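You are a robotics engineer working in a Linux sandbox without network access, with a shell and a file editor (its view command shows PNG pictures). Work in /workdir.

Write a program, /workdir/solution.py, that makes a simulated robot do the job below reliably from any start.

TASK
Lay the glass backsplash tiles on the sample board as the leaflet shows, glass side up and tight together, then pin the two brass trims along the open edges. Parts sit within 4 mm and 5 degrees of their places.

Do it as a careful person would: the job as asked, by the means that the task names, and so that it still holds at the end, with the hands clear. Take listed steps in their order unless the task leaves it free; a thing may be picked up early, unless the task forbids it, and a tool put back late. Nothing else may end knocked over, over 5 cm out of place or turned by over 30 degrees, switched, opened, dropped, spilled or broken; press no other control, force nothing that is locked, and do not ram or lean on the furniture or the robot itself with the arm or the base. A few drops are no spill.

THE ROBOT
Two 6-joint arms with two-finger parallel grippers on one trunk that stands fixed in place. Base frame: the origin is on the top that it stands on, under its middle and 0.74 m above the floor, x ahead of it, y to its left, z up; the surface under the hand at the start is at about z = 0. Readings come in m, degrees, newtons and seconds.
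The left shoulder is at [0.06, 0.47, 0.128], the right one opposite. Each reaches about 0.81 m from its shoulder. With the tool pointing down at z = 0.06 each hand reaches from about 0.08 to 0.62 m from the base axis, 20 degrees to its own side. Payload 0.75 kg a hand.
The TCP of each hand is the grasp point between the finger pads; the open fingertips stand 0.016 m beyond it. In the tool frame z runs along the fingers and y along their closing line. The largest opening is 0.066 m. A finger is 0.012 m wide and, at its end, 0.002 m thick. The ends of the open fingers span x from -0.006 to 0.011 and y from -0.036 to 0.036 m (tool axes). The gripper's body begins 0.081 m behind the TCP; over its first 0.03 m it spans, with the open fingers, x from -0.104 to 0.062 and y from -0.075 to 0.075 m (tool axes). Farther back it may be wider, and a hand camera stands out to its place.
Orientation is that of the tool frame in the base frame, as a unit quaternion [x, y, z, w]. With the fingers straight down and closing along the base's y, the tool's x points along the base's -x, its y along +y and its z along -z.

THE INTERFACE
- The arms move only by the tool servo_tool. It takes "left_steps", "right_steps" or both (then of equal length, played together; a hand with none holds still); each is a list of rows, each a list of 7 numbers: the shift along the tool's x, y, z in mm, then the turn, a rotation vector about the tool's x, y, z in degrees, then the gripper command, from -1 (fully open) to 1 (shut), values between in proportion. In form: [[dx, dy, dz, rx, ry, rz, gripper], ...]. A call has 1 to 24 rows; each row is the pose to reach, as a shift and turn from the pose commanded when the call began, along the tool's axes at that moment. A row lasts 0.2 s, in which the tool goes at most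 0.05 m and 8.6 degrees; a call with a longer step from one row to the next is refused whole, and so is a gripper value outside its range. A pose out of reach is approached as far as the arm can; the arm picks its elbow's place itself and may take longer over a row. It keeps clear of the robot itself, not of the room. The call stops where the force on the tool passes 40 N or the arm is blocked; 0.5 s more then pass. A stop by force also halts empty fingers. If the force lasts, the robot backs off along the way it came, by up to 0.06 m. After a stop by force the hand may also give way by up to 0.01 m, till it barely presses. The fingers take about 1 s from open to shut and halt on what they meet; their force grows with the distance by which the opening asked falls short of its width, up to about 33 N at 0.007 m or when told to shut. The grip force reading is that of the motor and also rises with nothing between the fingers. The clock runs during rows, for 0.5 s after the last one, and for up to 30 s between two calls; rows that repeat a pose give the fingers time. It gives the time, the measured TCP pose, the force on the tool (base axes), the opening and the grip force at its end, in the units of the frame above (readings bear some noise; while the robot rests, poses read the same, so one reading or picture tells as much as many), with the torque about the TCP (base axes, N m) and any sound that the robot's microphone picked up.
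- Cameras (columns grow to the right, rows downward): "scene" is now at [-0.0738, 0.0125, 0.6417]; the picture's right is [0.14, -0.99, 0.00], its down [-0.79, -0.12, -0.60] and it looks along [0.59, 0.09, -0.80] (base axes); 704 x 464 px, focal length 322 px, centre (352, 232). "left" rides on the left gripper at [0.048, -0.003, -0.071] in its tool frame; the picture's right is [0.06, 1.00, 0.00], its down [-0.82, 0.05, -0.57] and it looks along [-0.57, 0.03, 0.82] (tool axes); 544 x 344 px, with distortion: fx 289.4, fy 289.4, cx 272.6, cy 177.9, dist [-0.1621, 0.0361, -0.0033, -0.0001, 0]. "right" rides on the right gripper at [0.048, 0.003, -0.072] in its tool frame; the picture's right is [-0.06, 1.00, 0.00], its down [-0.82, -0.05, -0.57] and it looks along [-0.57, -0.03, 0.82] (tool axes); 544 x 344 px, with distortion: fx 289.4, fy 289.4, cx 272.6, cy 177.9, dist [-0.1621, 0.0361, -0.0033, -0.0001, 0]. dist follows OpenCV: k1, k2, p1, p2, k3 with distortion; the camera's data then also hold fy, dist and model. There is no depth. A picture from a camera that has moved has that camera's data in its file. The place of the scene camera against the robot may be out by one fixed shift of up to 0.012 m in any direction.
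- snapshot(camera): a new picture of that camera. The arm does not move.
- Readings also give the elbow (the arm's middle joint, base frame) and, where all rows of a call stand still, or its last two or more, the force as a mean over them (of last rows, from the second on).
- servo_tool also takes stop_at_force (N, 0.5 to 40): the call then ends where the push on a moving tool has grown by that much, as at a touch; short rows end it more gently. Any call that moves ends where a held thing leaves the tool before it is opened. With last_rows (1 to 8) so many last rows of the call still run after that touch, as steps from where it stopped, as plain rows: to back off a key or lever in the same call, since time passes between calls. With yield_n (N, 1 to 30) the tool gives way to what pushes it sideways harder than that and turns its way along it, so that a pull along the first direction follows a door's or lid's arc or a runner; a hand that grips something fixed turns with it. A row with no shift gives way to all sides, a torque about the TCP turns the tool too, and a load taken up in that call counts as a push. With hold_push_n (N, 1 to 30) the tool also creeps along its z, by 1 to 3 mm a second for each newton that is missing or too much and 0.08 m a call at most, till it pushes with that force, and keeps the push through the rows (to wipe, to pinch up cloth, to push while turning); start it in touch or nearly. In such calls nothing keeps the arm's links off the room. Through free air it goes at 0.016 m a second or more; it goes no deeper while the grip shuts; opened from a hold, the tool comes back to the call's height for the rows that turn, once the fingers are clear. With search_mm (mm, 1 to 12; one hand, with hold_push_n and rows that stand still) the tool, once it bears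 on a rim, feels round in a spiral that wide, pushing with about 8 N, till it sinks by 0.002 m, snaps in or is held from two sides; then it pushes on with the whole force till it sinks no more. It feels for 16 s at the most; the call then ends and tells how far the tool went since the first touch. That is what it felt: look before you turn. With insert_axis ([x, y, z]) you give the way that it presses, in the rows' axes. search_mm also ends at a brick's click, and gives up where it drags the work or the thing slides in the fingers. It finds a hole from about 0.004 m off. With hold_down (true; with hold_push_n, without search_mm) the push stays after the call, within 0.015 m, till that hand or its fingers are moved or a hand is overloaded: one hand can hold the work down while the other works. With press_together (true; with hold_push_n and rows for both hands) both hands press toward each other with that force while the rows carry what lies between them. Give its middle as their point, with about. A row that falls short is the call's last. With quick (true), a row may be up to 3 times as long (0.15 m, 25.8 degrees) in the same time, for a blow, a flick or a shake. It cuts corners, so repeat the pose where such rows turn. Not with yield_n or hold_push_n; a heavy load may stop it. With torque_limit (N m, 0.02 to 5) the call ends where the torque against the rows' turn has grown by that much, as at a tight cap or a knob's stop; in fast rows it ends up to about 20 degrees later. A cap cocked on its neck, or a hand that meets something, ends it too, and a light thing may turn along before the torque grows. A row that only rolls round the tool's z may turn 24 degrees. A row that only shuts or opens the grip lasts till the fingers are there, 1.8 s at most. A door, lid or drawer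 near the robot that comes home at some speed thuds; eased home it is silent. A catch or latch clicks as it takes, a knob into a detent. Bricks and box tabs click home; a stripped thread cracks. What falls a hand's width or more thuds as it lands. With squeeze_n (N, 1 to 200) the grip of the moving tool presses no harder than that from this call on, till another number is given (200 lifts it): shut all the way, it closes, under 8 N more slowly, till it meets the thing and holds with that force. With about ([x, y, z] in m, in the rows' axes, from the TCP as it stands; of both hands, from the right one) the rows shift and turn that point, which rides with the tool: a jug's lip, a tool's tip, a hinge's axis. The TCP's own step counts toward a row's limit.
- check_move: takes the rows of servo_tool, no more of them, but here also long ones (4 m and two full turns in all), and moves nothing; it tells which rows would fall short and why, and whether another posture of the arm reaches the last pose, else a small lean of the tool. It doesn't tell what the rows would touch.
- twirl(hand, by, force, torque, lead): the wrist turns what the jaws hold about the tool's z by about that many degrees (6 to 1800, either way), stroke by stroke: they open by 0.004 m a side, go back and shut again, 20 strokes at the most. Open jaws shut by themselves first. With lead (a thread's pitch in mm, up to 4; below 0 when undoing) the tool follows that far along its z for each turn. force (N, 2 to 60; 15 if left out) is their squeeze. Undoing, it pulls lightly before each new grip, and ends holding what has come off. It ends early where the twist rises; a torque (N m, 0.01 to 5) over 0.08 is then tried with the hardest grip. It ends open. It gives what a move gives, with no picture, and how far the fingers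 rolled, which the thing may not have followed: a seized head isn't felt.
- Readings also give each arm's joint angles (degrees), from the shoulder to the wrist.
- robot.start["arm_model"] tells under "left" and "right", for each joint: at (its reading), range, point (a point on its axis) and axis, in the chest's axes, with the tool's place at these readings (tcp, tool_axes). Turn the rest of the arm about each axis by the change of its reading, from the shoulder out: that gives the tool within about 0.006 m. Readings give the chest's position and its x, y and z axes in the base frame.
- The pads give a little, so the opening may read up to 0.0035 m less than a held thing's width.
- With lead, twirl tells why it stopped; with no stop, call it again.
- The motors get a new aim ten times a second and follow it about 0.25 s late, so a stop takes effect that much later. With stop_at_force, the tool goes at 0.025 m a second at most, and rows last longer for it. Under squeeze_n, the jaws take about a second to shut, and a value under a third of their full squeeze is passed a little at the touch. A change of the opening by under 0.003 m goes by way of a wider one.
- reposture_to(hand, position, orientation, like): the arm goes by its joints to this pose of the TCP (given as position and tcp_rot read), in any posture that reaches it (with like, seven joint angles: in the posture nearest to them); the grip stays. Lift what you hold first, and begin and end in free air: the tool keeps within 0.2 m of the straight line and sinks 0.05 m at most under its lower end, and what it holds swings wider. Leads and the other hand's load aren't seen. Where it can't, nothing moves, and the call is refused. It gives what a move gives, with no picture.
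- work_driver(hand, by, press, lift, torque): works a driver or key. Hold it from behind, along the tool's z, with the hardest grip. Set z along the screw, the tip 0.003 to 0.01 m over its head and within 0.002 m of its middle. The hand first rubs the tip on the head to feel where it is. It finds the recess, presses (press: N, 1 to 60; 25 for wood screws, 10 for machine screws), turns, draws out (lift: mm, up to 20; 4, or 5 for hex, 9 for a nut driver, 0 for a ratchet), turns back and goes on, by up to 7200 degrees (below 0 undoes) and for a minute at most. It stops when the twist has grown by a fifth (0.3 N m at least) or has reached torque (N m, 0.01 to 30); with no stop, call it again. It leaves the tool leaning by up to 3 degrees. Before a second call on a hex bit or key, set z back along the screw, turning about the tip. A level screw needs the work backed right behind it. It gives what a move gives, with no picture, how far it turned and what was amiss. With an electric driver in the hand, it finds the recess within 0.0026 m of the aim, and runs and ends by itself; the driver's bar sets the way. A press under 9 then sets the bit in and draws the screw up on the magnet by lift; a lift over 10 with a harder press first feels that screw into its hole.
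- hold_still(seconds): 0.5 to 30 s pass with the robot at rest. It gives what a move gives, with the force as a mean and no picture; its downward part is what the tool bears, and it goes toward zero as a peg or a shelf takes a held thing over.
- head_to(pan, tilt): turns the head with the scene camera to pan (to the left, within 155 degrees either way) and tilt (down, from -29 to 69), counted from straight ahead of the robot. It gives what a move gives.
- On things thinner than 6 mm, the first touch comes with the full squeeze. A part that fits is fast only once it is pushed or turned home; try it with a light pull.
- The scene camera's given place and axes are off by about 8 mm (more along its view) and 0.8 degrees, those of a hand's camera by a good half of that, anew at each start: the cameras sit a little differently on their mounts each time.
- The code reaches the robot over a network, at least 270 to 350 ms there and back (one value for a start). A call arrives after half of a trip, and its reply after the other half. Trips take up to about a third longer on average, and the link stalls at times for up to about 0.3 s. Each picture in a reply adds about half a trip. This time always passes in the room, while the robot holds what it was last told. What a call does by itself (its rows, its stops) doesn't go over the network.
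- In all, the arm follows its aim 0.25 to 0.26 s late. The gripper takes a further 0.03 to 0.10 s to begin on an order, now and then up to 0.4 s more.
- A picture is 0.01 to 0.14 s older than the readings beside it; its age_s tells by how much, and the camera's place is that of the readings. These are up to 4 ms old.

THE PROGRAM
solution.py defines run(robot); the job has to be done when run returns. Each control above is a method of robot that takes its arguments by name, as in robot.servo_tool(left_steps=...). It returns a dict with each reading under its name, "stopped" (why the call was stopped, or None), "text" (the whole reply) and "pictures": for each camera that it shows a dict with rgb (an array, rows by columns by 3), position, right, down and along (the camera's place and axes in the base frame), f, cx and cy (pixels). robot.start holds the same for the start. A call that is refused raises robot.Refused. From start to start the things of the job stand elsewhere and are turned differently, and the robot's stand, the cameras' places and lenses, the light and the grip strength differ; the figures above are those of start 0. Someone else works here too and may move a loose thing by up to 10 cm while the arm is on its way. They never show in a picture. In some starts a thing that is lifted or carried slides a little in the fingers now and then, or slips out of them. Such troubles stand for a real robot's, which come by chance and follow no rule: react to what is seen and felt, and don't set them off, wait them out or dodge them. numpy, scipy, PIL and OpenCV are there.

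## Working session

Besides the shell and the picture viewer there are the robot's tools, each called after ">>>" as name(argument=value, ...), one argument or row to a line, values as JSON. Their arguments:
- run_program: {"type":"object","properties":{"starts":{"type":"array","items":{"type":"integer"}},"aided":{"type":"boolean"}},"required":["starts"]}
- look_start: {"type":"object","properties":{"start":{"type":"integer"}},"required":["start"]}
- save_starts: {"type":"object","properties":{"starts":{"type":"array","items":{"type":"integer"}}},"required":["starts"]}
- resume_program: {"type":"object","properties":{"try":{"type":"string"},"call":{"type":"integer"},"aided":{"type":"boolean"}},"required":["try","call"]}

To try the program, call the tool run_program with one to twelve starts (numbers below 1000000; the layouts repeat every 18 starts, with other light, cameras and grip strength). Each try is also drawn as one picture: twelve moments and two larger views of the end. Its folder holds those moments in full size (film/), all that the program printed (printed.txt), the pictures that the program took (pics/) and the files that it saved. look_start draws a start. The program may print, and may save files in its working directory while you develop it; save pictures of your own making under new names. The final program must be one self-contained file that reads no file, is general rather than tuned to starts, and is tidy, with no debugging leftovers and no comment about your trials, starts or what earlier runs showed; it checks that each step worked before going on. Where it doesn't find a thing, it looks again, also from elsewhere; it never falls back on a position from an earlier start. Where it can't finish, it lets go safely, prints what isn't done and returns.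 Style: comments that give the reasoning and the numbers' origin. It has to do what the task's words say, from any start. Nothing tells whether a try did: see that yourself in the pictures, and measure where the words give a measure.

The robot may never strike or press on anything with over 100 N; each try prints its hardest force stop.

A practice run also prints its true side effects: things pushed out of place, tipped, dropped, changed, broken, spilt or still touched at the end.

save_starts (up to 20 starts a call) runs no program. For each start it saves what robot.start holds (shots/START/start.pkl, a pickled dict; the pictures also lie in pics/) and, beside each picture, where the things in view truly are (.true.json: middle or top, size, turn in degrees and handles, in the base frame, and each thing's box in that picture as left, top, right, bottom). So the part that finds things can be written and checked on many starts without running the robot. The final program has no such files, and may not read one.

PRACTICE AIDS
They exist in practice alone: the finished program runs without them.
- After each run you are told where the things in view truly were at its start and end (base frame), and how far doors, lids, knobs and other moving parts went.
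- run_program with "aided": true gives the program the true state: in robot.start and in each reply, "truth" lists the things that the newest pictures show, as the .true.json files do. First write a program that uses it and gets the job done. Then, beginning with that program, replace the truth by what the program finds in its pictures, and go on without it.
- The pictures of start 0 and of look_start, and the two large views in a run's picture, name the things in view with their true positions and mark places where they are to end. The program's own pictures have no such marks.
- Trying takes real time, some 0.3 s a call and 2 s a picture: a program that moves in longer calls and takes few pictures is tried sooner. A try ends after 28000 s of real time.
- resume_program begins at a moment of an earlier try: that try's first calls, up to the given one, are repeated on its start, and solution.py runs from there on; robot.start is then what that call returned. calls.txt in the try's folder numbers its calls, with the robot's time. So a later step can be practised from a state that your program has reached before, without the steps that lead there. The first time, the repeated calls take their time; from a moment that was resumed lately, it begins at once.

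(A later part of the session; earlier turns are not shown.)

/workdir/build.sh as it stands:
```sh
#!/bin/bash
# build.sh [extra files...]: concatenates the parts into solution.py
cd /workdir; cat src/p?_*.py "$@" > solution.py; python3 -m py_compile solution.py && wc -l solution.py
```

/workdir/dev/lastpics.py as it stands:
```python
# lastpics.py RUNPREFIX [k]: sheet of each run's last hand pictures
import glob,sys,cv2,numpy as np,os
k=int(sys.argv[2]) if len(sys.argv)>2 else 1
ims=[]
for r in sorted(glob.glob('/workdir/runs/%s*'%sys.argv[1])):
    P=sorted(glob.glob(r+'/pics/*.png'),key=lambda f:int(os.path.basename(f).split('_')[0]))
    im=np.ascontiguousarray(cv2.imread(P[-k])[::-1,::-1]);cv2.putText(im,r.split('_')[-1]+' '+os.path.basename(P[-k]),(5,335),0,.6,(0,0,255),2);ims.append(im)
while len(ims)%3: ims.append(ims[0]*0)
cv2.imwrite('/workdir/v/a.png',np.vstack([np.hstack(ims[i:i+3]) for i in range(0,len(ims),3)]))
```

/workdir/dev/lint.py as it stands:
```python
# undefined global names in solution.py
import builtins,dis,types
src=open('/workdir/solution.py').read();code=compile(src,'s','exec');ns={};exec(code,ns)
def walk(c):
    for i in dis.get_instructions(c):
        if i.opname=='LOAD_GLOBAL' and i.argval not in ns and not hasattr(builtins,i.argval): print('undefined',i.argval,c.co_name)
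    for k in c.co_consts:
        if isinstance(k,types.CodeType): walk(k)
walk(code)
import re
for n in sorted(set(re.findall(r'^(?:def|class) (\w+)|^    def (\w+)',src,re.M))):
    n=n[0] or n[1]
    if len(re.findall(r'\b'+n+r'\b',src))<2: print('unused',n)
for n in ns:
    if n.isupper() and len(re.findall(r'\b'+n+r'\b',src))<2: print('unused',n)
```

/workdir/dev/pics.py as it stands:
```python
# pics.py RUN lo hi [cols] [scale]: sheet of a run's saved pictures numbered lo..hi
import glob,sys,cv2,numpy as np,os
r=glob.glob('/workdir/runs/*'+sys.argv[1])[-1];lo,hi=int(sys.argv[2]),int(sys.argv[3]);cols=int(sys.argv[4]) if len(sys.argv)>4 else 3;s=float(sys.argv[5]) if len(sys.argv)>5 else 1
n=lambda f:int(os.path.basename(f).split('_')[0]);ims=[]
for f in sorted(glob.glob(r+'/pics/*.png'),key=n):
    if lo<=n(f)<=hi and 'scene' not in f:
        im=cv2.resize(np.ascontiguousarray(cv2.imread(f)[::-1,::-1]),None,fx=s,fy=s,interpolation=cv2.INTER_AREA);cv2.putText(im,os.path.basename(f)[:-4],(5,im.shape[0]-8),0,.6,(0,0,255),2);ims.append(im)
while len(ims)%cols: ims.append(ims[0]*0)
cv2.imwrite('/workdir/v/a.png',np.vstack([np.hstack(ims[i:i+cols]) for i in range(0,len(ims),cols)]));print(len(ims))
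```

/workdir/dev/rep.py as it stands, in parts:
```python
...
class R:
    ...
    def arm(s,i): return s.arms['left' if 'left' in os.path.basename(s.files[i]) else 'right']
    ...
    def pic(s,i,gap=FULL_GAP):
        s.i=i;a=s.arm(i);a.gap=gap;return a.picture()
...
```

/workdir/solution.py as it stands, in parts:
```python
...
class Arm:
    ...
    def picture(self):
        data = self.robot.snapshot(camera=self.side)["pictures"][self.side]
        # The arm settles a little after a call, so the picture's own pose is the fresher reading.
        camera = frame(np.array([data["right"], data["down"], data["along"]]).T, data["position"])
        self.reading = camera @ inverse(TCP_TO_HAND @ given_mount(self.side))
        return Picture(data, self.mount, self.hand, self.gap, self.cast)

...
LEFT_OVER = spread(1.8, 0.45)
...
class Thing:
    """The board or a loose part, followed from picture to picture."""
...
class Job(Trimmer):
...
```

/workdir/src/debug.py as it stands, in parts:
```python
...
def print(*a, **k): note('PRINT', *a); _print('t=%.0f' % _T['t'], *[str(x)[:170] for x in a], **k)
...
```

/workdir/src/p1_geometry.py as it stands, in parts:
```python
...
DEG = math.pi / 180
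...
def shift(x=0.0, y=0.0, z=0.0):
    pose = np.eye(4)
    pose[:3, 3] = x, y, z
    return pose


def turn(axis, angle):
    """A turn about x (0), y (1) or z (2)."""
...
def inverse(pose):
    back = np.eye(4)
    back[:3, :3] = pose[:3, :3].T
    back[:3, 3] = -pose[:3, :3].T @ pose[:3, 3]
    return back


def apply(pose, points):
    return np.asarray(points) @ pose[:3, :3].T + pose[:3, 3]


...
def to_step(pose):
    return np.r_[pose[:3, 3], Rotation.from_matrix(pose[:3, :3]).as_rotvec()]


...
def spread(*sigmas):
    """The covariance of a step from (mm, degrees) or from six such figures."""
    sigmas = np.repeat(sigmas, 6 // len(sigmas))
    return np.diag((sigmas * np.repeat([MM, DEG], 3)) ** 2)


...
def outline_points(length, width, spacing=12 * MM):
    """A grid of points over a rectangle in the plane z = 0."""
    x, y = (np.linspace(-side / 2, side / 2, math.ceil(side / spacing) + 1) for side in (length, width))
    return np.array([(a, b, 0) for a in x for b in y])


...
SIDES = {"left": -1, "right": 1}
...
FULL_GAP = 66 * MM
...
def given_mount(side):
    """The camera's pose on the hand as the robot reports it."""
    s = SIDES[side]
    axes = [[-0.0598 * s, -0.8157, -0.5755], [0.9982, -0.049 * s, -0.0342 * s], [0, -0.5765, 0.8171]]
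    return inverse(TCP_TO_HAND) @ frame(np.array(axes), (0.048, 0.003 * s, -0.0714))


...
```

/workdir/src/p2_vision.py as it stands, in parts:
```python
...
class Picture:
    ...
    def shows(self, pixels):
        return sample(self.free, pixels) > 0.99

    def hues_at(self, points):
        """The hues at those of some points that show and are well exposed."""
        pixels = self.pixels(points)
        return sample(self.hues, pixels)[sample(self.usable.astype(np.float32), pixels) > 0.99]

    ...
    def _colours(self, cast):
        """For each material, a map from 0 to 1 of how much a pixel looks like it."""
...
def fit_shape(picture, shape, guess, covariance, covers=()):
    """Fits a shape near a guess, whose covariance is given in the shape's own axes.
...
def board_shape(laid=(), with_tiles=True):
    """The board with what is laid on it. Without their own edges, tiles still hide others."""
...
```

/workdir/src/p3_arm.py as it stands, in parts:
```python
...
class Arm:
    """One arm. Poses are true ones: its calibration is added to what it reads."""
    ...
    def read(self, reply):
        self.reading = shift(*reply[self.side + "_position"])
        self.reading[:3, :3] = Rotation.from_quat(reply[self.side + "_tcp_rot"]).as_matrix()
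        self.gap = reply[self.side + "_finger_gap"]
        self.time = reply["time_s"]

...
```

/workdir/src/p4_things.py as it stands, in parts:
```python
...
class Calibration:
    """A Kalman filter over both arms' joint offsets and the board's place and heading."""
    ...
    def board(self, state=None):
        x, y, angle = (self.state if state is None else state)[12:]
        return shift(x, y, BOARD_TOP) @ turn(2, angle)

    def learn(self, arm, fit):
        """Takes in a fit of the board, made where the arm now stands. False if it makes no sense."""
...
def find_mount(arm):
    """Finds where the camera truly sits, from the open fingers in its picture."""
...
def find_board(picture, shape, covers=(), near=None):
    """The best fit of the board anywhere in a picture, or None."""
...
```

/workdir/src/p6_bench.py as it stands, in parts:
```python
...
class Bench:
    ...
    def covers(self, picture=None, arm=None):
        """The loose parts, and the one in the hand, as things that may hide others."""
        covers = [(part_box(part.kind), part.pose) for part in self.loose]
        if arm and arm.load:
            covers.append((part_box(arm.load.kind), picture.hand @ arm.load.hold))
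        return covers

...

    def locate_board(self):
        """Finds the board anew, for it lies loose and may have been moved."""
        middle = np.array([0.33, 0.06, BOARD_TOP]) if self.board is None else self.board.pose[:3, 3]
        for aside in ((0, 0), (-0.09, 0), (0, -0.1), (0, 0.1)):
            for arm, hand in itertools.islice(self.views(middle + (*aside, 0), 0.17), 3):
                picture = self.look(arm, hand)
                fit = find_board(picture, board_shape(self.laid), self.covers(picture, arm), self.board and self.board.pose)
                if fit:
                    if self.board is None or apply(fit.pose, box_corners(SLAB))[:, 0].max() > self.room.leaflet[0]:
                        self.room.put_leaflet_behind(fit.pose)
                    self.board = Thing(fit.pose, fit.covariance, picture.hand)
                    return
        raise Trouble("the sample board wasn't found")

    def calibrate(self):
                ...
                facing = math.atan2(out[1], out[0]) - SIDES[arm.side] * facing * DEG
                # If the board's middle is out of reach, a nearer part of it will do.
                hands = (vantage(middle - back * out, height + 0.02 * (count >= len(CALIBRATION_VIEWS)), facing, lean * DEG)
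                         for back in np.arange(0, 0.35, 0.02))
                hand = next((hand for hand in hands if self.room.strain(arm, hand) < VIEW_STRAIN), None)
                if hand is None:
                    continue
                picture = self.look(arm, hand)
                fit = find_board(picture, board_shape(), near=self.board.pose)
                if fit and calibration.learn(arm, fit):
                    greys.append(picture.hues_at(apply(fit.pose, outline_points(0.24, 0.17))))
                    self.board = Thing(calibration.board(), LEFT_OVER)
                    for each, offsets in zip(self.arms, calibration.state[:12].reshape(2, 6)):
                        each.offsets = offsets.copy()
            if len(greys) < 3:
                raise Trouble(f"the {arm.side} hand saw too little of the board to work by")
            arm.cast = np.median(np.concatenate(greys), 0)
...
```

```bash
cd /workdir; export OMP_NUM_THREADS=1; python3 dev/pics.py 042_start133 1 34 4 0.85; cat > dev/t133.py <<'E'
exec(open('/workdir/dev/rep.py').read())
r=R.__new__(R);s=r;s.dir='/workdir/runs/042_start133';n=lambda f:int(os.path.basename(f).split('_')[0])
s.files={n(f):f for f in sorted(glob.glob(s.dir+'/pics/*.png'),key=n) if 'scene' not in f and n(f)>0};s.ids=sorted(s.files);s.arms={}
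for side in SIDES:
    a=Arm.__new__(Arm);a.side=side;a.offsets=np.zeros(6);a.mount=given_mount(side);a.cast=None;a.gap=FULL_GAP;a.load=None;a.robot=s;a.time=0;s.arms[side]=a
for i in s.ids[:2]: s.i=i;print('mount',i,find_mount(s.arm(i)),to_step(inverse(given_mount(s.arm(i).side))@s.arm(i).mount)*U)
cal=Calibration();near=None
for i in s.ids[2:16]:
    a=s.arm(i);p=s.pic(i);f=find_board(p,board_shape(),near=near)
    ok=f and cal.learn(a,f)
    print(i,a.side,f and (round(f.support,2),round(f.seen),to_step(f.pose)*U),ok)
    if ok:
        near=cal.board()
        for each,o in zip(s.arms.values(),cal.state[:12].reshape(2,6)): each.offsets=o.copy()
        print('   ',a.offsets/DEG,to_step(near)*U)
E
timeout 100 python3 dev/t133.py; sed -n '/def picture/,/return Picture/p' src/p3_arm.py
```

```text
12
mount 2 True [ 1.94 -2.23 -9.27 -0.07  0.37 -0.07]
mount 5 True [ 0.15 -1.26 -6.2  -0.03  0.    0.02]
7 left None None
10 left None None
14 right (0.96, 1095, array([308.7 ,  92.47,  21.76,   1.46,  -3.93,   9.59])) True
    [-0.   -0.2   0.2   1.97  3.43  0.81] [286.46  81.53  20.     0.     0.     9.26]
19 left None None
22 left None None
25 left (0.76, 1100, array([306.14,  80.44,  16.51,   1.2 ,  -0.44,   7.6 ])) True
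    [-0.05 -0.41  0.22 -1.11 -0.23  0.68] [301.89  75.7   20.     0.     0.     7.18]
28 left None None
30 left None None
33 left None None
36 left None None
38 left None None
41 left None None
44 left None None
46 left None None
    def picture(self):
        data = self.robot.snapshot(camera=self.side)["pictures"][self.side]
        # The arm settles a little after a call, so the picture's own pose is the fresher reading.
        camera = frame(np.array([data["right"], data["down"], data["along"]]).T, data["position"])
        self.reading = camera @ inverse(TCP_TO_HAND @ given_mount(self.side))
        return Picture(data, self.mount, self.hand, self.gap, self.cast)
```

View /workdir/v/a.png

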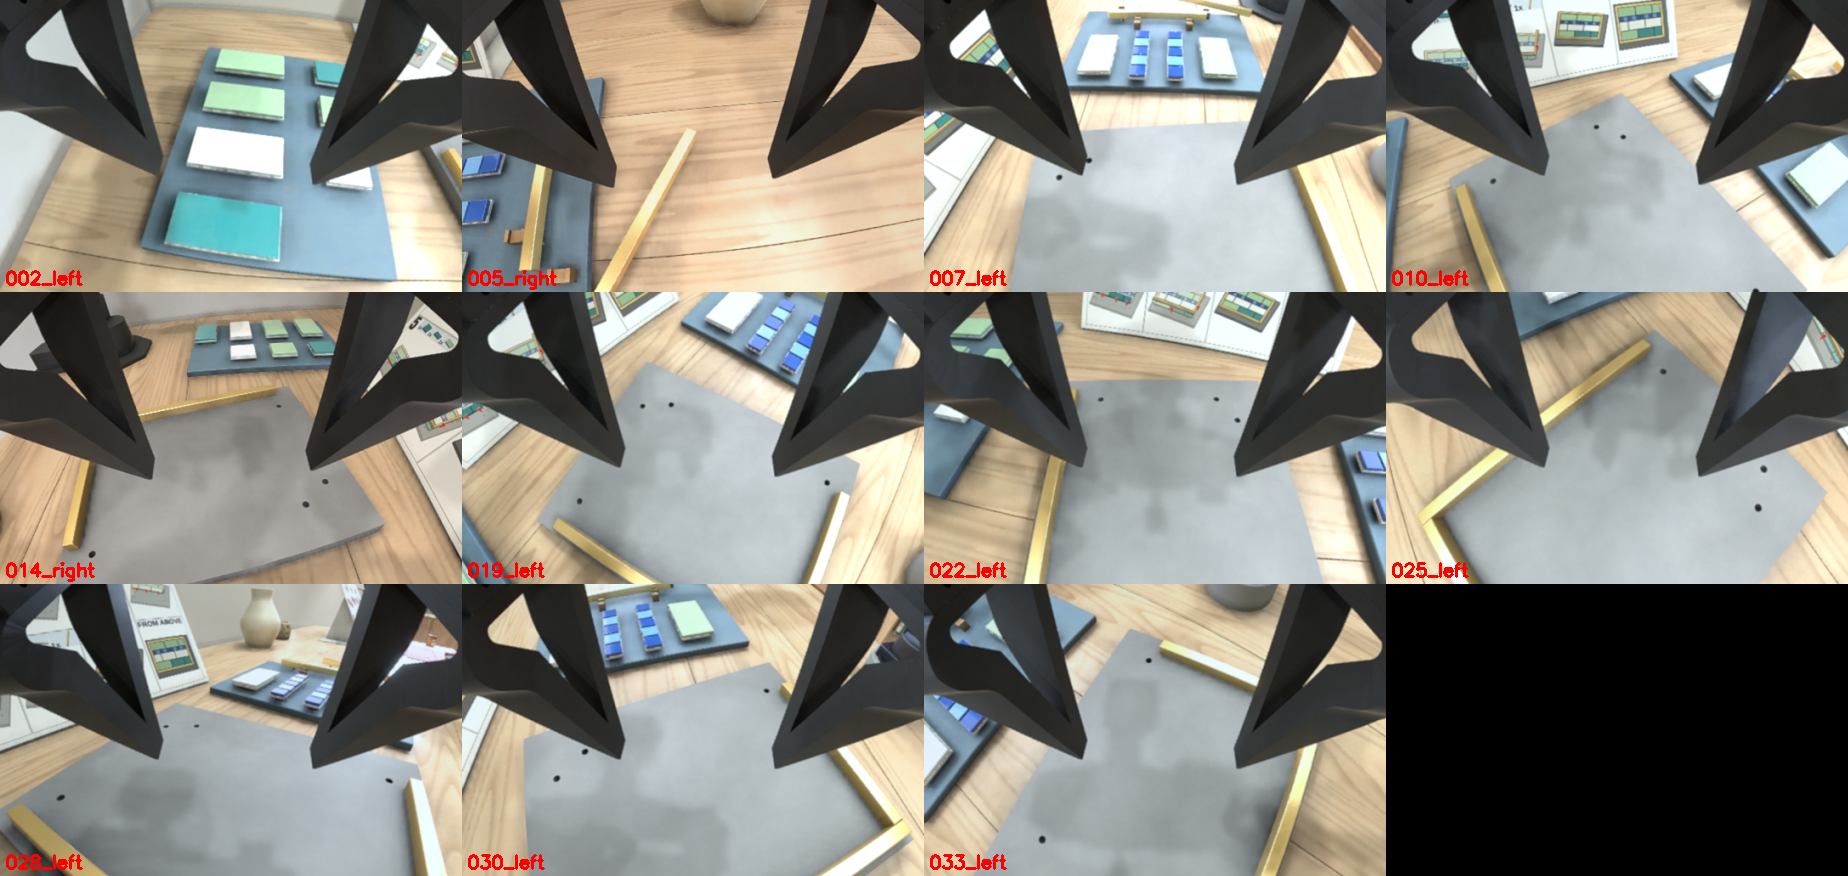

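```bash
cd /workdir; export OMP_NUM_THREADS=1; sed -n 1,125p src/p2_vision.py; grep -n -A32 "def strengths" src/p2_vision.py; python3 - <<'E' > /tmp/t.py
s=open('/workdir/dev/t133.py').read()
print(s[:s.index('cal=Cal')]+'''
B=shift(.305,.076,.02)@turn(2,9*DEG)
for i in (14,19,22,25,30,33):
    a=s.arm(i);a.cast=None;p=s.pic(i);c=np.median(p.hues_at(apply(B,outline_points(.2,.14))),0)
    f=fit_shape(p,board_shape(),B,spread(12,12,12,4,4,5));a.cast=c;p=s.pic(i);g=fit_shape(p,board_shape(),B,spread(12,12,12,4,4,5))
    print(i,np.round(c,3).tolist(),round(f.support,2),round(g.support,2),round(g.seen),to_step(g.pose)*U)
''')
E
timeout 100 python3 /tmp/t.py
```

```text
# ---------------------------------------------------------------------------
# Pictures
# ---------------------------------------------------------------------------

# Hues are log(R/G) and log(B/G), counted from the board's grey.
WOOD_HUE, TRAY_HUE = (0.14, -0.22), (-0.19, 0.11)
USUAL_CAST, CAST_SIGMA = np.array([0.06, -0.08]), 0.07
WOOD_OVER_GREY = 0.22  # the table is this much brighter than board and trays (log)
EDGE_NOISE = 0.35  # px, what is left of blur and bloom along a whole edge


class Picture:
    """A hand camera's picture, with the camera's pose and what the fingers hide."""

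    def __init__(self, data, mount, hand, gap, cast=None):
        self.data, self.mount, self.gap = data, mount, gap
        self.camera = hand @ mount
        self.hand = hand
        self.rgb = cv2.GaussianBlur(data["rgb"].astype(np.float32), (0, 0), 0.6)
        self.size = np.array(self.rgb.shape[1::-1])
        self.free = self._free_of_fingers()
        logs = np.log(self.rgb + 5)
        self.hues, self.light = logs[..., [0, 2]] - logs[..., [1]], logs[..., 1]
        self.usable = (self.free > 0) & (self.rgb.max(2) < 250) & (self.rgb.max(2) > 50)
        self.colours = self._colours(guess_cast(self.hues[self.usable]) if cast is None else cast)

    def project(self, points):
        """Pixels of points in the camera's frame; far outside if out of view."""
        depth = np.maximum(points[..., 2], 1e-3)
        x, y = points[..., 0] / depth, points[..., 1] / depth
        # The lens model holds out to the picture's corners, a slope of about 1.4.
        squeeze = np.minimum(1, 1.9 / np.maximum(np.hypot(x, y), 1e-9))
        x, y = x * squeeze, y * squeeze
        k1, k2, p1, p2, k3 = self.data["dist"]
        r2 = x * x + y * y
        gain = 1 + r2 * (k1 + r2 * (k2 + r2 * k3))
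        return np.stack([self.data["f"] * (x * gain + 2 * p1 * x * y + p2 * (r2 + 2 * x * x)) + self.data["cx"],
                         self.data["fy"] * (y * gain + 2 * p2 * x * y + p1 * (r2 + 2 * y * y)) + self.data["cy"]], -1)

    def pixels(self, points):
        """Pixels of points in the base frame."""
        return self.project(apply(inverse(self.camera), points))

    def shows(self, pixels):
        return sample(self.free, pixels) > 0.99

    def hues_at(self, points):
        """The hues at those of some points that show and are well exposed."""
        pixels = self.pixels(points)
        return sample(self.hues, pixels)[sample(self.usable.astype(np.float32), pixels) > 0.99]

    def _free_of_fingers(self):
        hidden = np.zeros(self.rgb.shape[:2], np.uint8)
        for sign in (1, -1):
            corners = on_finger(FINGER_OUTLINE, self.gap, sign)
            ring = np.linspace(corners, np.roll(corners, -1, 0), 12, axis=1).reshape(-1, 3)
            cv2.fillPoly(hidden, [np.round(self.project(apply(inverse(self.mount), ring))).astype(np.int32)], 1)
        hidden[[0, -1]] = hidden[:, [0, -1]] = 1
        return 1 - cv2.dilate(hidden, np.ones((7, 7), np.uint8)).astype(np.float32)

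    def _colours(self, cast):
        """For each material, a map from 0 to 1 of how much a pixel looks like it."""
        (a, b), light, usable = np.moveaxis(self.hues - cast, 2, 0), self.light, self.usable

        def near(hue, within):
            return ramp(np.hypot(a - hue[0], b - hue[1]), 2 * within, within)

        grey, wood, tray = near((0, 0), 0.06), near(WOOD_HUE, 0.07), near(TRAY_HUE, 0.07)
        # White glass has the board's hue too, so grey counts little toward the plain brightness.
        plain = np.r_[light[(grey > 0.9) & usable][::3], light[(tray > 0.9) & usable],
                      light[(wood > 0.9) & (self.free > 0)] - WOOD_OVER_GREY]
        light = light - (np.median(plain) if len(plain) > 500 else math.log(150))
        glare = ramp(self.rgb.min(2), 215, 245)
        white = np.maximum(near((-0.02, 0.01), 0.08) * ramp(light, 0.05, 0.35), glare)
        # Where the blue channel is at the camera's limit, blue glass turns a pale cyan.
        clipped = ramp(self.rgb[..., 2], 238, 248) * ramp(b, 0, 0.06) * (1 - glare)
        blue = np.maximum(ramp(b, 0.17, 0.25), clipped) * ramp(a, -0.03, -0.1)
        yellow = ramp(-b - 0.9 * a, 0.14, 0.26) * ramp(a, -0.14, -0.08)
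        # Brass pales on its way to glare: red and green reach the camera's limit first.
        shine = np.maximum(ramp(light, 0.38, 0.5), ramp(self.rgb[..., :2].min(2), 218, 238)) * ramp(a, -0.2, -0.14) * ramp(b, 0.2, 0.12)
        return {"grey": grey * ramp(light, -0.9, -0.6) * ramp(light, 0.5, 0.3),
                "wood": wood,
                "tray": tray,
                "green": ramp(-a - b, 0.1, 0.22) * ramp(a, -0.02, -0.07) * ramp(b, -0.02, -0.08) * ramp(a, -0.4, -0.3),
                "teal": ramp(-a - 1.5 * np.abs(b - 0.02), 0.18, 0.32),
                "blue": blue,
                "dark blue": blue * ramp(a + b, 0.0, 0.07),
                "light blue": blue * ramp(a + b, 0.09, 0.02),
                "white": white,
                "backing": np.maximum(white, 0.8 * grey),
                "glare": glare,
                "brass": np.minimum(yellow + glare + shine, 1),
                "dark": ramp(light, -0.25, -0.6)}


def sample(image, pixels):
    """Values of an image between its pixels; zero outside it."""
    pixels = np.asarray(pixels, np.float32)
    rows = pixels.reshape(-1, pixels.shape[-2] if pixels.ndim > 1 else 1, 2)
    values = cv2.remap(image, rows, None, cv2.INTER_LINEAR, borderMode=cv2.BORDER_CONSTANT)
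    return values.reshape(pixels.shape[:-1] + image.shape[2:])


def guess_cast(hues):
    """The tint of light and camera, till it is measured: the offset that best explains the three large surfaces."""
    counts = np.histogram2d(*hues.T, bins=121, range=[(-0.605, 0.605)] * 2)[0]
    density = cv2.GaussianBlur(counts.astype(np.float32), (0, 0), 2.0)
    score = sum(np.roll(density, (-round(100 * da), -round(100 * db)), (0, 1)) * weight
                for (da, db), weight in (((0, 0), 1.0), (WOOD_HUE, 0.7), (TRAY_HUE, 1.0)))
    offsets = np.stack(np.mgrid[-60:61, -60:61], -1) / 100
    score = (score + 1e-6) * np.exp(-0.5 * np.sum(((offsets - USUAL_CAST) / CAST_SIGMA) ** 2, -1))
    return offsets[np.unravel_index(score.argmax(), score.shape)].astype(np.float32)


# ---------------------------------------------------------------------------
# Fitting known shapes to the edges in a picture
# ---------------------------------------------------------------------------

# Points along one edge, its direction, a point on its inner side, the material
# on that side, and whether that side is brighter (1), darker (-1) or either (0).
Edge = namedtuple("Edge", "points direction inner colour brighter")
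Fit = namedtuple("Fit", "pose covariance support seen")


def straight_edge(start, end, inner, colour, brighter=0):
213:    def strengths(self, reach):
214-        """How much it looks like this edge, from reach px inside to reach px outside."""
215-        offsets = np.arange(-reach - 2, reach + 3)
216-        pixels = self.pixels[:, None] + offsets[:, None] * self.outward[:, None]
217-        profile = sum(sample(self.picture.rgb, pixels + k * self.along[:, None]) for k in (-1.5, 0, 1.5)) / 3
218-        change = profile[:, 1:-3] - profile[:, 3:-1]
219-        contrast = np.linalg.norm(change, axis=2)
220-        likeness = np.ones_like(contrast)
221-        for index in np.unique(self.which):
222-            edge, rows = self.edges[index], self.which == index
223-            if edge.colour:
224-                inside = sample(self.picture.colours[edge.colour], pixels[rows])
225-                likeness[rows] = 0.25 + 0.55 * inside[:, :-4] + 0.2 * np.maximum(inside[:, :-4] - inside[:, 4:], 0)
226-            contrast[rows] *= edge.brighter * change[rows].sum(2) >= 0
227-        peak = np.ones_like(contrast, bool)
228-        peak[:, [0, -1]] = False
229-        peak[:, 1:-1] = (contrast[:, 1:-1] >= contrast[:, 2:]) & (contrast[:, 1:-1] > contrast[:, :-2])
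230-        # Grain gives contrasts up to about 10 grey levels, a real edge 30 or more.
231-        strength = peak * likeness * (contrast ** 2 / (contrast ** 2 + 20 ** 2)) * self.picture.shows(pixels[:, 2:-2])
232-        left, right = np.roll(contrast, 1, 1), np.roll(contrast, -1, 1)
233-        fraction = np.clip(0.5 * (left - right) / np.minimum(left - 2 * contrast + right, -1e-6), -0.5, 0.5)
234-        return strength, offsets[2:-2] + fraction
235-
236-
237-def likeliest_step(outline, covariance, tries=300):
238-    """The step that brings most of an outline onto edges.
239-
240-    Each try ties a few random points to edges that are still plausible for
241-    them, narrowing its pose as it goes. So stray edges can't trap the fit.
242-    """
243-    slopes, rng = outline.slopes, np.random.default_rng(0)
244-    sigmas = np.sqrt(np.einsum("ni,ij,nj->n", slopes, covariance, slopes))
245-    reach = int(np.clip(3 * np.percentile(sigmas, 80), 4, 50))
mount 2 True [ 1.94 -2.23 -9.27 -0.07  0.37 -0.07]
mount 5 True [ 0.15 -1.26 -6.2  -0.03  0.    0.02]
14 [0.01899999938905239, -0.028999999165534973] 0.95 0.95 1095 [308.69  92.47  21.75   1.46  -3.94   9.58]
19 [-0.04600000008940697, 0.014000000432133675] 0.61 0.93 1110 [307.5   83.16  19.26   1.59  -0.34   8.58]
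22 [-0.04500000178813934, 0.012000000104308128] 0.61 0.85 901 [308.6   80.68  18.02   1.29  -0.46   7.88]
25 [-0.04600000008940697, 0.012000000104308128] 0.77 0.97 1100 [306.17  80.43  16.48   1.23  -0.43   7.61]
30 [-0.04699999839067459, 0.01600000075995922] 0.47 0.79 946 [308.23  82.52  17.69   1.83  -0.57   8.01]
33 [-0.04699999839067459, 0.012000000104308128] 0.58 0.78 1103 [311.14  81.99  20.22   1.73  -0.94   8.38]
```

```bash
cd /workdir; export OMP_NUM_THREADS=1; python3 - <<'E'
p='/workdir/src/p2_vision.py';s=open(p).read()
s=s.replace('''    def _free_of_fingers(self):''','''    def take_for_grey(self, points):
        """Judges the colours anew, as if most of some points lay on the board. False if none of them shows."""
        hues = self.hues_at(points)
        if len(hues):
            self.colours = self._colours(np.median(hues, 0))
        return len(hues) > 0

    def _free_of_fingers(self):''')
open(p,'w').write(s)
p='/workdir/src/p6_bench.py';s=open(p).read()
s=s.replace('''    def locate_board(self):''','''    def sight_board(self, arm, picture, middle):
        """The board's fit in a picture, or None. A guessed tint may be wrong, so that around its likely middle is tried too."""
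        def attempt():
            return find_board(picture, board_shape(self.laid), self.covers(picture, arm), self.board and self.board.pose)

        fit = attempt()
        if not fit and arm.cast is None and picture.take_for_grey(middle + outline_points(0.1, 0.1)):
            fit = attempt()
        return fit

    def locate_board(self):''')
s=s.replace("fit = find_board(picture, board_shape(self.laid), self.covers(picture, arm), self.board and self.board.pose)\n                if fit:","fit = self.sight_board(arm, picture, middle + (*aside, 0))\n                if fit:")
s=s.replace("fit = find_board(picture, board_shape(), near=self.board.pose)","fit = self.sight_board(arm, picture, middle)")
open(p,'w').write(s)
s=open('/workdir/dev/t133.py').read()
s=s.replace("cal=Cal","j=Job.__new__(Job);j.laid=[];j.loose=[];j.board=None\ncal=Cal").replace("f=find_board(p,board_shape(),near=near)","j.board=None if near is None else Thing(near,LEFT_OVER);f=j.sight_board(a,p,np.array([.33,.06,.02]) if near is None else near[:3,3])")
open('/workdir/dev/t133.py','w').write(s)
E
./build.sh; python3 dev/lint.py; diff old/solution_042.py solution.py; timeout 100 python3 dev/t133.py; cp solution.py old/solution_043.py
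```

```text
2571 solution.py
358a359,365
>     def take_for_grey(self, points):
>         """Judges the colours anew, as if most of some points lay on the board. False if none of them shows."""
>         hues = self.hues_at(points)
>         if len(hues):
>             self.colours = self._colours(np.median(hues, 0))
>         return len(hues) > 0
> 
1749a1757,1766
>     def sight_board(self, arm, picture, middle):
>         """The board's fit in a picture, or None. A guessed tint may be wrong, so that around its likely middle is tried too."""
>         def attempt():
>             return find_board(picture, board_shape(self.laid), self.covers(picture, arm), self.board and self.board.pose)
> 
>         fit = attempt()
>         if not fit and arm.cast is None and picture.take_for_grey(middle + outline_points(0.1, 0.1)):
>             fit = attempt()
>         return fit
> 
1756c1773
<                 fit = find_board(picture, board_shape(self.laid), self.covers(picture, arm), self.board and self.board.pose)
---
>                 fit = self.sight_board(arm, picture, middle + (*aside, 0))
1790c1807
<                 fit = find_board(picture, board_shape(), near=self.board.pose)
---
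>                 fit = self.sight_board(arm, picture, middle)
mount 2 True [ 1.94 -2.23 -9.27 -0.07  0.37 -0.07]
mount 5 True [ 0.15 -1.26 -6.2  -0.03  0.    0.02]
7 left (0.75, 717, array([302.52,  89.19,  25.54,   1.53,  -0.93,   8.54])) True
    [ 0.    0.57  0.22 -1.52 -1.58  0.04] [299.05  78.07  20.     0.     0.     8.57]
10 left (0.89, 938, array([304.01,  71.29,  12.53,  -0.05,   0.69,   8.  ])) True
    [ 0.11  0.31 -0.13 -0.98 -1.44 -4.02] [306.65  74.46  20.     0.     0.    12.28]
14 right (0.95, 1098, array([308.69,  92.46,  21.76,   1.46,  -3.94,   9.58])) True
    [-1.62 -0.3   0.28  2.02  3.72 -0.73] [298.32  72.49  20.     0.     0.     9.26]
19 left (0.92, 1110, array([301.86,  69.95,  16.47,   0.4 ,  -0.48,   9.44])) True
    [-0.55  0.11 -0.08 -1.13 -1.15 -0.76] [301.16  72.36  20.     0.     0.     8.41]
22 left (0.85, 901, array([302.95,  69.34,  17.78,  -0.2 ,   0.05,   8.26])) True
    [-0.65 -0.14  0.23 -1.12 -1.24 -1.17] [300.54  71.94  20.     0.     0.     8.67]
25 left (0.76, 1100, array([301.45,  69.59,  18.21,  -0.1 ,  -0.04,   8.63])) True
    [-0.7  -0.26  0.35 -1.12 -1.28 -1.4 ] [300.29  71.49  20.     0.     0.     8.84]
28 left (0.91, 1054, array([301.16,  70.84,  18.15,  -0.09,   0.52,   8.61])) True
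    [-0.59 -0.22  0.25 -1.06 -1.29 -0.93] [301.72  71.46  20.     0.     0.     8.45]
30 left (0.79, 946, array([302.95,  71.23,  18.63,   0.21,  -0.3 ,   8.49])) True
    [-0.57 -0.25  0.27 -1.12 -1.28 -0.86] [301.75  71.45  20.     0.     0.     8.43]
33 left (0.78, 1098, array([303.82,  70.85,  19.22,  -0.01,  -0.38,   8.41])) True
    [-0.52 -0.21  0.18 -1.17 -1.23 -0.74] [302.15  71.23  20.     0.     0.     8.35]
36 left (0.88, 1342, array([302.58,  70.98,  19.38,   0.04,   0.12,   8.53])) True
    [-0.53 -0.21  0.18 -1.17 -1.23 -0.76] [302.14  71.16  20.     0.     0.     8.38]
38 left (0.85, 875, array([302.14,  70.13,  19.03,  -0.39,   0.02,   8.29])) True
    [-0.55 -0.23  0.18 -1.15 -1.19 -0.79] [302.    71.25  20.     0.     0.     8.39]
41 left (0.95, 1031, array([302.32,  69.94,  18.91,  -0.25,  -0.17,   8.4 ])) True
    [-0.58 -0.23  0.17 -1.15 -1.15 -0.92] [301.78  71.13  20.     0.     0.     8.48]
44 left (0.85, 1194, array([301.62,  71.17,  18.78,   0.04,   0.31,   8.38])) True
    [-0.54 -0.15  0.04 -1.14 -1.12 -0.82] [302.35  70.85  20.     0.     0.     8.41]
46 left (0.8, 958, array([303.06,  71.24,  19.16,   0.26,  -0.18,   8.46])) True
    [-0.54 -0.17  0.05 -1.16 -1.13 -0.8 ] [302.32  70.84  20.     0.     0.     8.41]
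```

```bash
cd /workdir; cmp solution.py old/solution_043.py && echo same; wc solution.py
```

```text
same
  2571  17232 133630 solution.py
```

>>> run_program(
  starts=[133,136,137,138,139,140],
)

```text
start 133: the program ran to its end; ended at 1320 s after 622 calls; force stops 0; side effects: none; picture: runs/043_start133/film.png
truly, at the start (base frame, m): sample board middle [0.305, 0.076, 0.017], turned 9.0 degrees; green tile middle [0.467, 0.463, 0.026], turned -93.0 degrees; green half tile middle [0.46, 0.344, 0.026], turned -93.0 degrees; blue mosaic strip middle [0.316, -0.188, 0.026], turned -88.0 degrees; blue mosaic strip middle [0.371, -0.186, 0.026], turned -88.0 degrees; white half tile middle [0.38, 0.348, 0.026], turned -93.0 degrees; white tile middle [0.435, -0.181, 0.026], turned -88.0 degrees; white tile middle [0.388, 0.468, 0.026], turned -93.0 degrees; green tile middle [0.251, -0.188, 0.026], turned -88.0 degrees; teal tile middle [0.308, 0.473, 0.026], turned -93.0 degrees; teal half tile middle [0.54, 0.339, 0.026], turned -93.0 degrees; short brass trim middle [0.352, -0.311, 0.026], turned -178.0 degrees; long brass trim middle [0.28, -0.405, 0.019], turned -29.0 degrees; trim board middle [0.338, -0.24, 0.015], turned -88.0 degrees; tile board middle [0.435, 0.42, 0.011], turned -93.0 degrees; leaflet middle [0.653, 0.038, 0.133], turned -97.0 degrees
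truly, at the end (base frame, m): sample board middle [0.305, 0.076, 0.017], turned 9.0 degrees; green tile middle [0.307, 0.155, 0.024], turned -171.0 degrees; green half tile middle [0.38, 0.167, 0.024], turned -81.0 degrees; blue mosaic strip middle [0.349, 0.125, 0.024], turned 9.0 degrees; white tile middle [0.367, 0.09, 0.024], turned -171.0 degrees; teal tile middle [0.326, 0.033, 0.024], turned 9.0 degrees; teal half tile middle [0.4, 0.044, 0.024], turned -81.0 degrees; short brass trim middle [0.423, 0.104, 0.023], turned 99.0 degrees; long brass trim middle [0.301, -0.005, 0.023], turned 9.0 degrees; tile board middle [0.435, 0.42, 0.011], turned -93.0 degrees; trim board middle [0.338, -0.24, 0.015], turned -88.0 degrees; round vase middle [0.65, -0.56, 0.095], turned 110.0 degrees; scroll arm middle [0.275, 0.338, -0.231], turned -90.0 degrees; scroll arm middle [0.375, 0.338, -0.231], turned -90.0 degrees; scroll arm middle [0.175, 0.338, -0.231], turned -90.0 degrees

start 136: the program ran to its end; ended at 1288 s after 559 calls; force stops 0; side effects: none; picture: runs/043_start136/film.png
truly, at the start (base frame, m): sample board middle [0.409, 0.051, 0.017], turned -86.0 degrees; green tile middle [0.533, 0.494, 0.026], turned -88.0 degrees; green tile middle [0.453, 0.49, 0.026], turned -88.0 degrees; green half tile middle [0.459, 0.37, 0.026], turned -88.0 degrees; blue mosaic strip middle [0.35, -0.203, 0.026], turned -90.0 degrees; blue mosaic strip middle [0.405, -0.203, 0.026], turned -90.0 degrees; white half tile middle [0.379, 0.367, 0.026], turned -88.0 degrees; white tile middle [0.47, -0.2, 0.026], turned -90.0 degrees; white tile middle [0.374, 0.487, 0.026], turned -88.0 degrees; green tile middle [0.285, -0.2,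 0.026], turned -90.0 degrees; teal tile middle [0.294, 0.483, 0.026], turned -88.0 degrees; teal half tile middle [0.538, 0.374, 0.026], turned -88.0 degrees; short brass trim middle [0.302, -0.393, 0.012], turned -5.0 degrees; long brass trim middle [0.195, -0.13, 0.012], turned 74.0 degrees; trim board middle [0.37, -0.255, 0.015], turned -90.0 degrees; tile board middle [0.425, 0.444, 0.011], turned -88.0 degrees
truly, at the end (base frame, m): sample board middle [0.409, 0.051, 0.017], turned -86.0 degrees; green tile middle [0.488, 0.043, 0.024], turned -86.0 degrees; green tile middle [0.48, 0.142, 0.024], turned 94.0 degrees; green half tile middle [0.493, -0.032, 0.024], turned -86.0 degrees; blue mosaic strip middle [0.444, 0.127, 0.024], turned -86.0 degrees; blue mosaic strip middle [0.453, 0.002, 0.024], turned 94.0 degrees; white half tile middle [0.404, 0.161, 0.024], turned -176.0 degrees; white tile middle [0.417, -0.012, 0.024], turned -86.0 degrees; white tile middle [0.41, 0.087, 0.024], turned 94.0 degrees; green tile middle [0.356, 0.132, 0.024], turned -86.0 degrees; teal tile middle [0.364, 0.033, 0.024], turned 94.0 degrees; teal half tile middle [0.37, -0.041, 0.024], turned -86.0 degrees; short brass trim middle [0.427, -0.07, 0.023], turned 4.0 degrees; long brass trim middle [0.329, 0.06, 0.023], turned 94.0 degrees; tile board middle [0.425, 0.444, 0.011], turned -88.0 degrees; trim board middle [0.37, -0.255, 0.015], turned -90.0 degrees
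Trouble: the right arm stopped in row 9 (right hand): the held thing left the tool; the commanded pose is now the measured one
Trouble: the teal half tile is no longer at [0.563 0.362 0.024]

start 137: the program ran to its end; ended at 1172 s after 546 calls; force stops 0; side effects: none; picture: runs/043_start137/film.png
truly, at the start (base frame, m): sample board middle [0.322, 0.055, 0.017], turned -85.0 degrees; green tile middle [0.467, 0.498, 0.026], turned -79.0 degrees; green tile middle [0.389, 0.482, 0.026], turned -79.0 degrees; green half tile middle [0.412, 0.364, 0.026], turned -79.0 degrees; blue mosaic strip middle [0.354, -0.221, 0.026], turned -92.0 degrees; blue mosaic strip middle [0.409, -0.223, 0.026], turned -92.0 degrees; white half tile middle [0.333, 0.349, 0.026], turned -79.0 degrees; white tile middle [0.474, -0.223, 0.026], turned -92.0 degrees; white tile middle [0.31, 0.467, 0.026], turned -79.0 degrees; green tile middle [0.289, -0.216, 0.026], turned -92.0 degrees; teal tile middle [0.232, 0.451, 0.026], turned -79.0 degrees; teal half tile middle [0.49, 0.38, 0.026], turned -79.0 degrees; short brass trim middle [0.371, -0.324, 0.028], turned -2.0 degrees; long brass trim middle [0.311, -0.433, 0.019], turned -30.0 degrees; trim board middle [0.372, -0.274, 0.015], turned -92.0 degrees; tile board middle [0.368, 0.432, 0.011], turned -79.0 degrees
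truly, at the end (base frame, m): sample board middle [0.323, 0.055, 0.017], turned -85.0 degrees; green tile middle [0.401, 0.047, 0.024], turned -85.0 degrees; green tile middle [0.393, 0.146, 0.024], turned -85.0 degrees; green half tile middle [0.407, -0.028, 0.024], turned -175.0 degrees; blue mosaic strip middle [0.357, 0.131, 0.024], turned -85.0 degrees; blue mosaic strip middle [0.367, 0.007, 0.024], turned -85.0 degrees; white half tile middle [0.317, 0.165, 0.024], turned -175.0 degrees; white tile middle [0.331, -0.009, 0.024], turned -85.0 degrees; white tile middle [0.323, 0.091, 0.024], turned -85.0 degrees; green tile middle [0.269, 0.136, 0.024], turned 95.0 degrees; teal tile middle [0.278, 0.037, 0.024], turned -85.0 degrees; teal half tile middle [0.284, -0.038, 0.024], turned -85.0 degrees; short brass trim middle [0.341, -0.066, 0.023], turned 5.0 degrees; long brass trim middle [0.242, 0.064, 0.023], turned 95.0 degrees; tile board middle [0.368, 0.432, 0.011], turned -79.0 degrees; trim board middle [0.372, -0.274, 0.015], turned -92.0 degrees
Trouble: the green tile is no longer at [0.392 0.144 0.024]

start 138: the program ran to its end; ended at 1484 s after 960 calls; force stops 0; side effects: none; picture: runs/043_start138/film.png
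truly, at the start (base frame, m): sample board middle [0.302, 0.106, 0.017], turned -4.0 degrees; green tile middle [0.379, 0.447, 0.026], turned -85.0 degrees; green half tile middle [0.389, 0.327, 0.026], turned -85.0 degrees; blue mosaic strip middle [0.318, -0.209, 0.026], turned -93.0 degrees; blue mosaic strip middle [0.373, -0.212, 0.026], turned -93.0 degrees; white half tile middle [0.309, 0.321, 0.026], turned -85.0 degrees; white tile middle [0.438, -0.212, 0.026], turned -93.0 degrees; white tile middle [0.299, 0.44, 0.026], turned -85.0 degrees; green tile middle [0.253, -0.202, 0.026], turned -93.0 degrees; teal tile middle [0.22, 0.434, 0.026], turned -85.0 degrees; teal half tile middle [0.469, 0.334, 0.026], turned -85.0 degrees; short brass trim middle [0.332, -0.312, 0.028], turned -3.0 degrees; long brass trim middle [0.374, -0.435, 0.019], turned -144.0 degrees; trim board middle [0.335, -0.262, 0.015], turned -93.0 degrees; tile board middle [0.353, 0.4, 0.011], turned -85.0 degrees; leaflet middle [0.668, 0.071, 0.133], turned -91.0 degrees
truly, at the end (base frame, m): sample board middle [0.302, 0.106, 0.017], turned -4.0 degrees; green tile middle [0.322, 0.183, 0.024], turned -4.0 degrees; green half tile middle [0.396, 0.177, 0.024], turned -94.0 degrees; blue mosaic strip middle [0.357, 0.143, 0.024], turned 176.0 degrees; white tile middle [0.366, 0.105, 0.024], turned 176.0 degrees; teal tile middle [0.313, 0.059, 0.024], turned 176.0 degrees; teal half tile middle [0.387, 0.054, 0.024], turned -94.0 degrees; short brass trim middle [0.424, 0.106, 0.023], turned -94.0 degrees; long brass trim middle [0.28, 0.028, 0.023], turned 176.0 degrees; tile board middle [0.353, 0.4, 0.011], turned -85.0 degrees; trim board middle [0.335, -0.262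, 0.015], turned -93.0 degrees; round vase middle [0.65, -0.56, 0.095], turned 110.0 degrees; scroll arm middle [0.275, 0.338, -0.231], turned -90.0 degrees; scroll arm middle [0.175, 0.338, -0.231], turned -90.0 degrees
Trouble: the left arm stopped in row 9 (left hand): the held thing left the tool; the commanded pose is now the measured one
Trouble: the left arm stopped in row 9 (left hand): the held thing left the tool; the commanded pose is now the measured one
Trouble: the left arm stopped in row 9 (left hand): the held thing left the tool; the commanded pose is now the measured one
Trouble: the right arm stopped in row 9 (right hand): the held thing left the tool; the commanded pose is now the measured one

start 139: the program ran to its end; ended at 1247 s after 673 calls; force stops 0; side effects: none; picture: runs/043_start139/film.png
truly, at the start (base frame, m): sample board middle [0.288, 0.045, 0.017], turned 88.0 degrees; green tile middle [0.371, 0.477, 0.026], turned -96.0 degrees; green half tile middle [0.36, 0.358, 0.026], turned -96.0 degrees; blue mosaic strip middle [0.293, -0.233, 0.026], turned -81.0 degrees; blue mosaic strip middle [0.348, -0.225, 0.026], turned -81.0 degrees; white half tile middle [0.28, 0.365, 0.026], turned -96.0 degrees; white tile middle [0.412, -0.212, 0.026], turned -81.0 degrees; green tile middle [0.229, -0.24, 0.026], turned -81.0 degrees; teal half tile middle [0.439, 0.35, 0.026], turned -96.0 degrees; short brass trim middle [0.342, -0.461, 0.012], turned 153.0 degrees; long brass trim middle [0.336, -0.38, 0.028], turned 9.0 degrees; trim board middle [0.321, -0.281, 0.015], turned -81.0 degrees; leaflet middle [0.623, 0.043, 0.133], turned -93.0 degrees; tile board middle [0.337, 0.435, 0.011],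 turned -96.0 degrees
truly, at the end (base frame, m): sample board middle [0.288, 0.045, 0.017], turned 88.0 degrees; green tile middle [0.331, -0.042, 0.024], turned 87.0 degrees; white half tile middle [0.28, -0.065, 0.024], turned -2.0 degrees; white tile middle [0.288, 0.109, 0.024], turned -92.0 degrees; white tile middle [0.283, 0.009, 0.024], turned 88.0 degrees; teal tile middle [0.335, 0.057, 0.024], turned -93.0 degrees; teal half tile middle [0.339, 0.132, 0.024], turned -93.0 degrees; short brass trim middle [0.284, 0.167, 0.023], turned -2.0 degrees; long brass trim middle [0.366, 0.026, 0.023], turned 88.0 degrees; tile board middle [0.337, 0.435, 0.011], turned -96.0 degrees; trim board middle [0.321, -0.281, 0.015], turned -81.0 degrees; round vase middle [0.6, -0.56, 0.095], turned 110.0 degrees; scroll arm middle [0.225, 0.338, -0.231], turned -90.0 degrees; scroll arm middle [0.125, 0.338, -0.231], turned -90.0 degrees
Trouble: the left arm fell short of its goal

start 140: the program ran to its end; ended at 1352 s after 906 calls; force stops 0; side effects: none; picture: runs/043_start140/film.png
truly, at the start (base frame, m): sample board middle [0.251, 0.063, 0.017], turned -166.0 degrees; green tile middle [0.553, 0.454, 0.026], turned -92.0 degrees; green tile middle [0.473, 0.458, 0.026], turned -92.0 degrees; green half tile middle [0.468, 0.338, 0.026], turned -92.0 degrees; blue mosaic strip middle [0.301, -0.216, 0.026], turned -78.0 degrees; blue mosaic strip middle [0.355, -0.204, 0.026], turned -78.0 degrees; white half tile middle [0.388, 0.341, 0.026], turned -92.0 degrees; white tile middle [0.418, -0.187, 0.026], turned -78.0 degrees; white tile middle [0.393, 0.461, 0.026], turned -92.0 degrees; green tile middle [0.237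, -0.227, 0.026], turned -78.0 degrees; teal tile middle [0.313, 0.465, 0.026], turned -92.0 degrees; teal half tile middle [0.548, 0.334, 0.026], turned -92.0 degrees; short brass trim middle [0.343, -0.311, 0.028], turned 12.0 degrees; long brass trim middle [0.353, -0.36, 0.028], turned 12.0 degrees; tile board middle [0.441, 0.414, 0.011], turned -92.0 degrees; trim board middle [0.332, -0.262, 0.015], turned -78.0 degrees
truly, at the end (base frame, m): sample board middle [0.251, 0.063, 0.017], turned -166.0 degrees; green tile middle [0.323, 0.128, 0.024], turned -166.0 degrees; green tile middle [0.353, 0.008, 0.024], turned 14.0 degrees; green half tile middle [0.184, -0.034, 0.024], turned 104.0 degrees; blue mosaic strip middle [0.211, 0.011, 0.024], turned -166.0 degrees; blue mosaic strip middle [0.332, 0.041, 0.024], turned 14.0 degrees; white half tile middle [0.359, 0.086, 0.024], turned -76.0 degrees; white tile middle [0.19, 0.044, 0.024], turned -166.0 degrees; white tile middle [0.287, 0.068, 0.024], turned -166.0 degrees; green tile middle [0.256, -0.016, 0.024], turned -166.0 degrees; teal tile middle [0.226, 0.104, 0.024], turned -166.0 degrees; teal half tile middle [0.154, 0.086, 0.024], turned -166.0 degrees; short brass trim middle [0.135, 0.024, 0.023], turned 104.0 degrees; long brass trim middle [0.247, 0.144, 0.023], turned 14.0 degrees; tile board middle [0.441, 0.414, 0.011], turned -92.0 degrees; trim board middle [0.332, -0.262, 0.015], turned -78.0 degrees
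```

```bash
cd /workdir; for s in 133 136 137 138 139 140; do echo "== $s"; tail -n 8 runs/043_start$s/printed.txt; done; timeout 40 python3 dev/lastpics.py 042; cp v/a.png v/a042.png; timeout 40 python3 dev/lastpics.py 043; cp v/a.png v/a043.png; cmp solution.py old/solution_043.py && echo same
```

```text
== 133
== 136
Trouble: the right arm stopped in row 9 (right hand): the held thing left the tool; the commanded pose is now the measured one
Trouble: the teal half tile is no longer at [0.563 0.362 0.024]
== 137
Trouble: the green tile is no longer at [0.392 0.144 0.024]
== 138
Trouble: the left arm stopped in row 9 (left hand): the held thing left the tool; the commanded pose is now the measured one
Trouble: the left arm stopped in row 9 (left hand): the held thing left the tool; the commanded pose is now the measured one
Trouble: the left arm stopped in row 9 (left hand): the held thing left the tool; the commanded pose is now the measured one
Trouble: the right arm stopped in row 9 (right hand): the held thing left the tool; the commanded pose is now the measured one
== 139
Trouble: the left arm fell short of its goal
== 140
same
```

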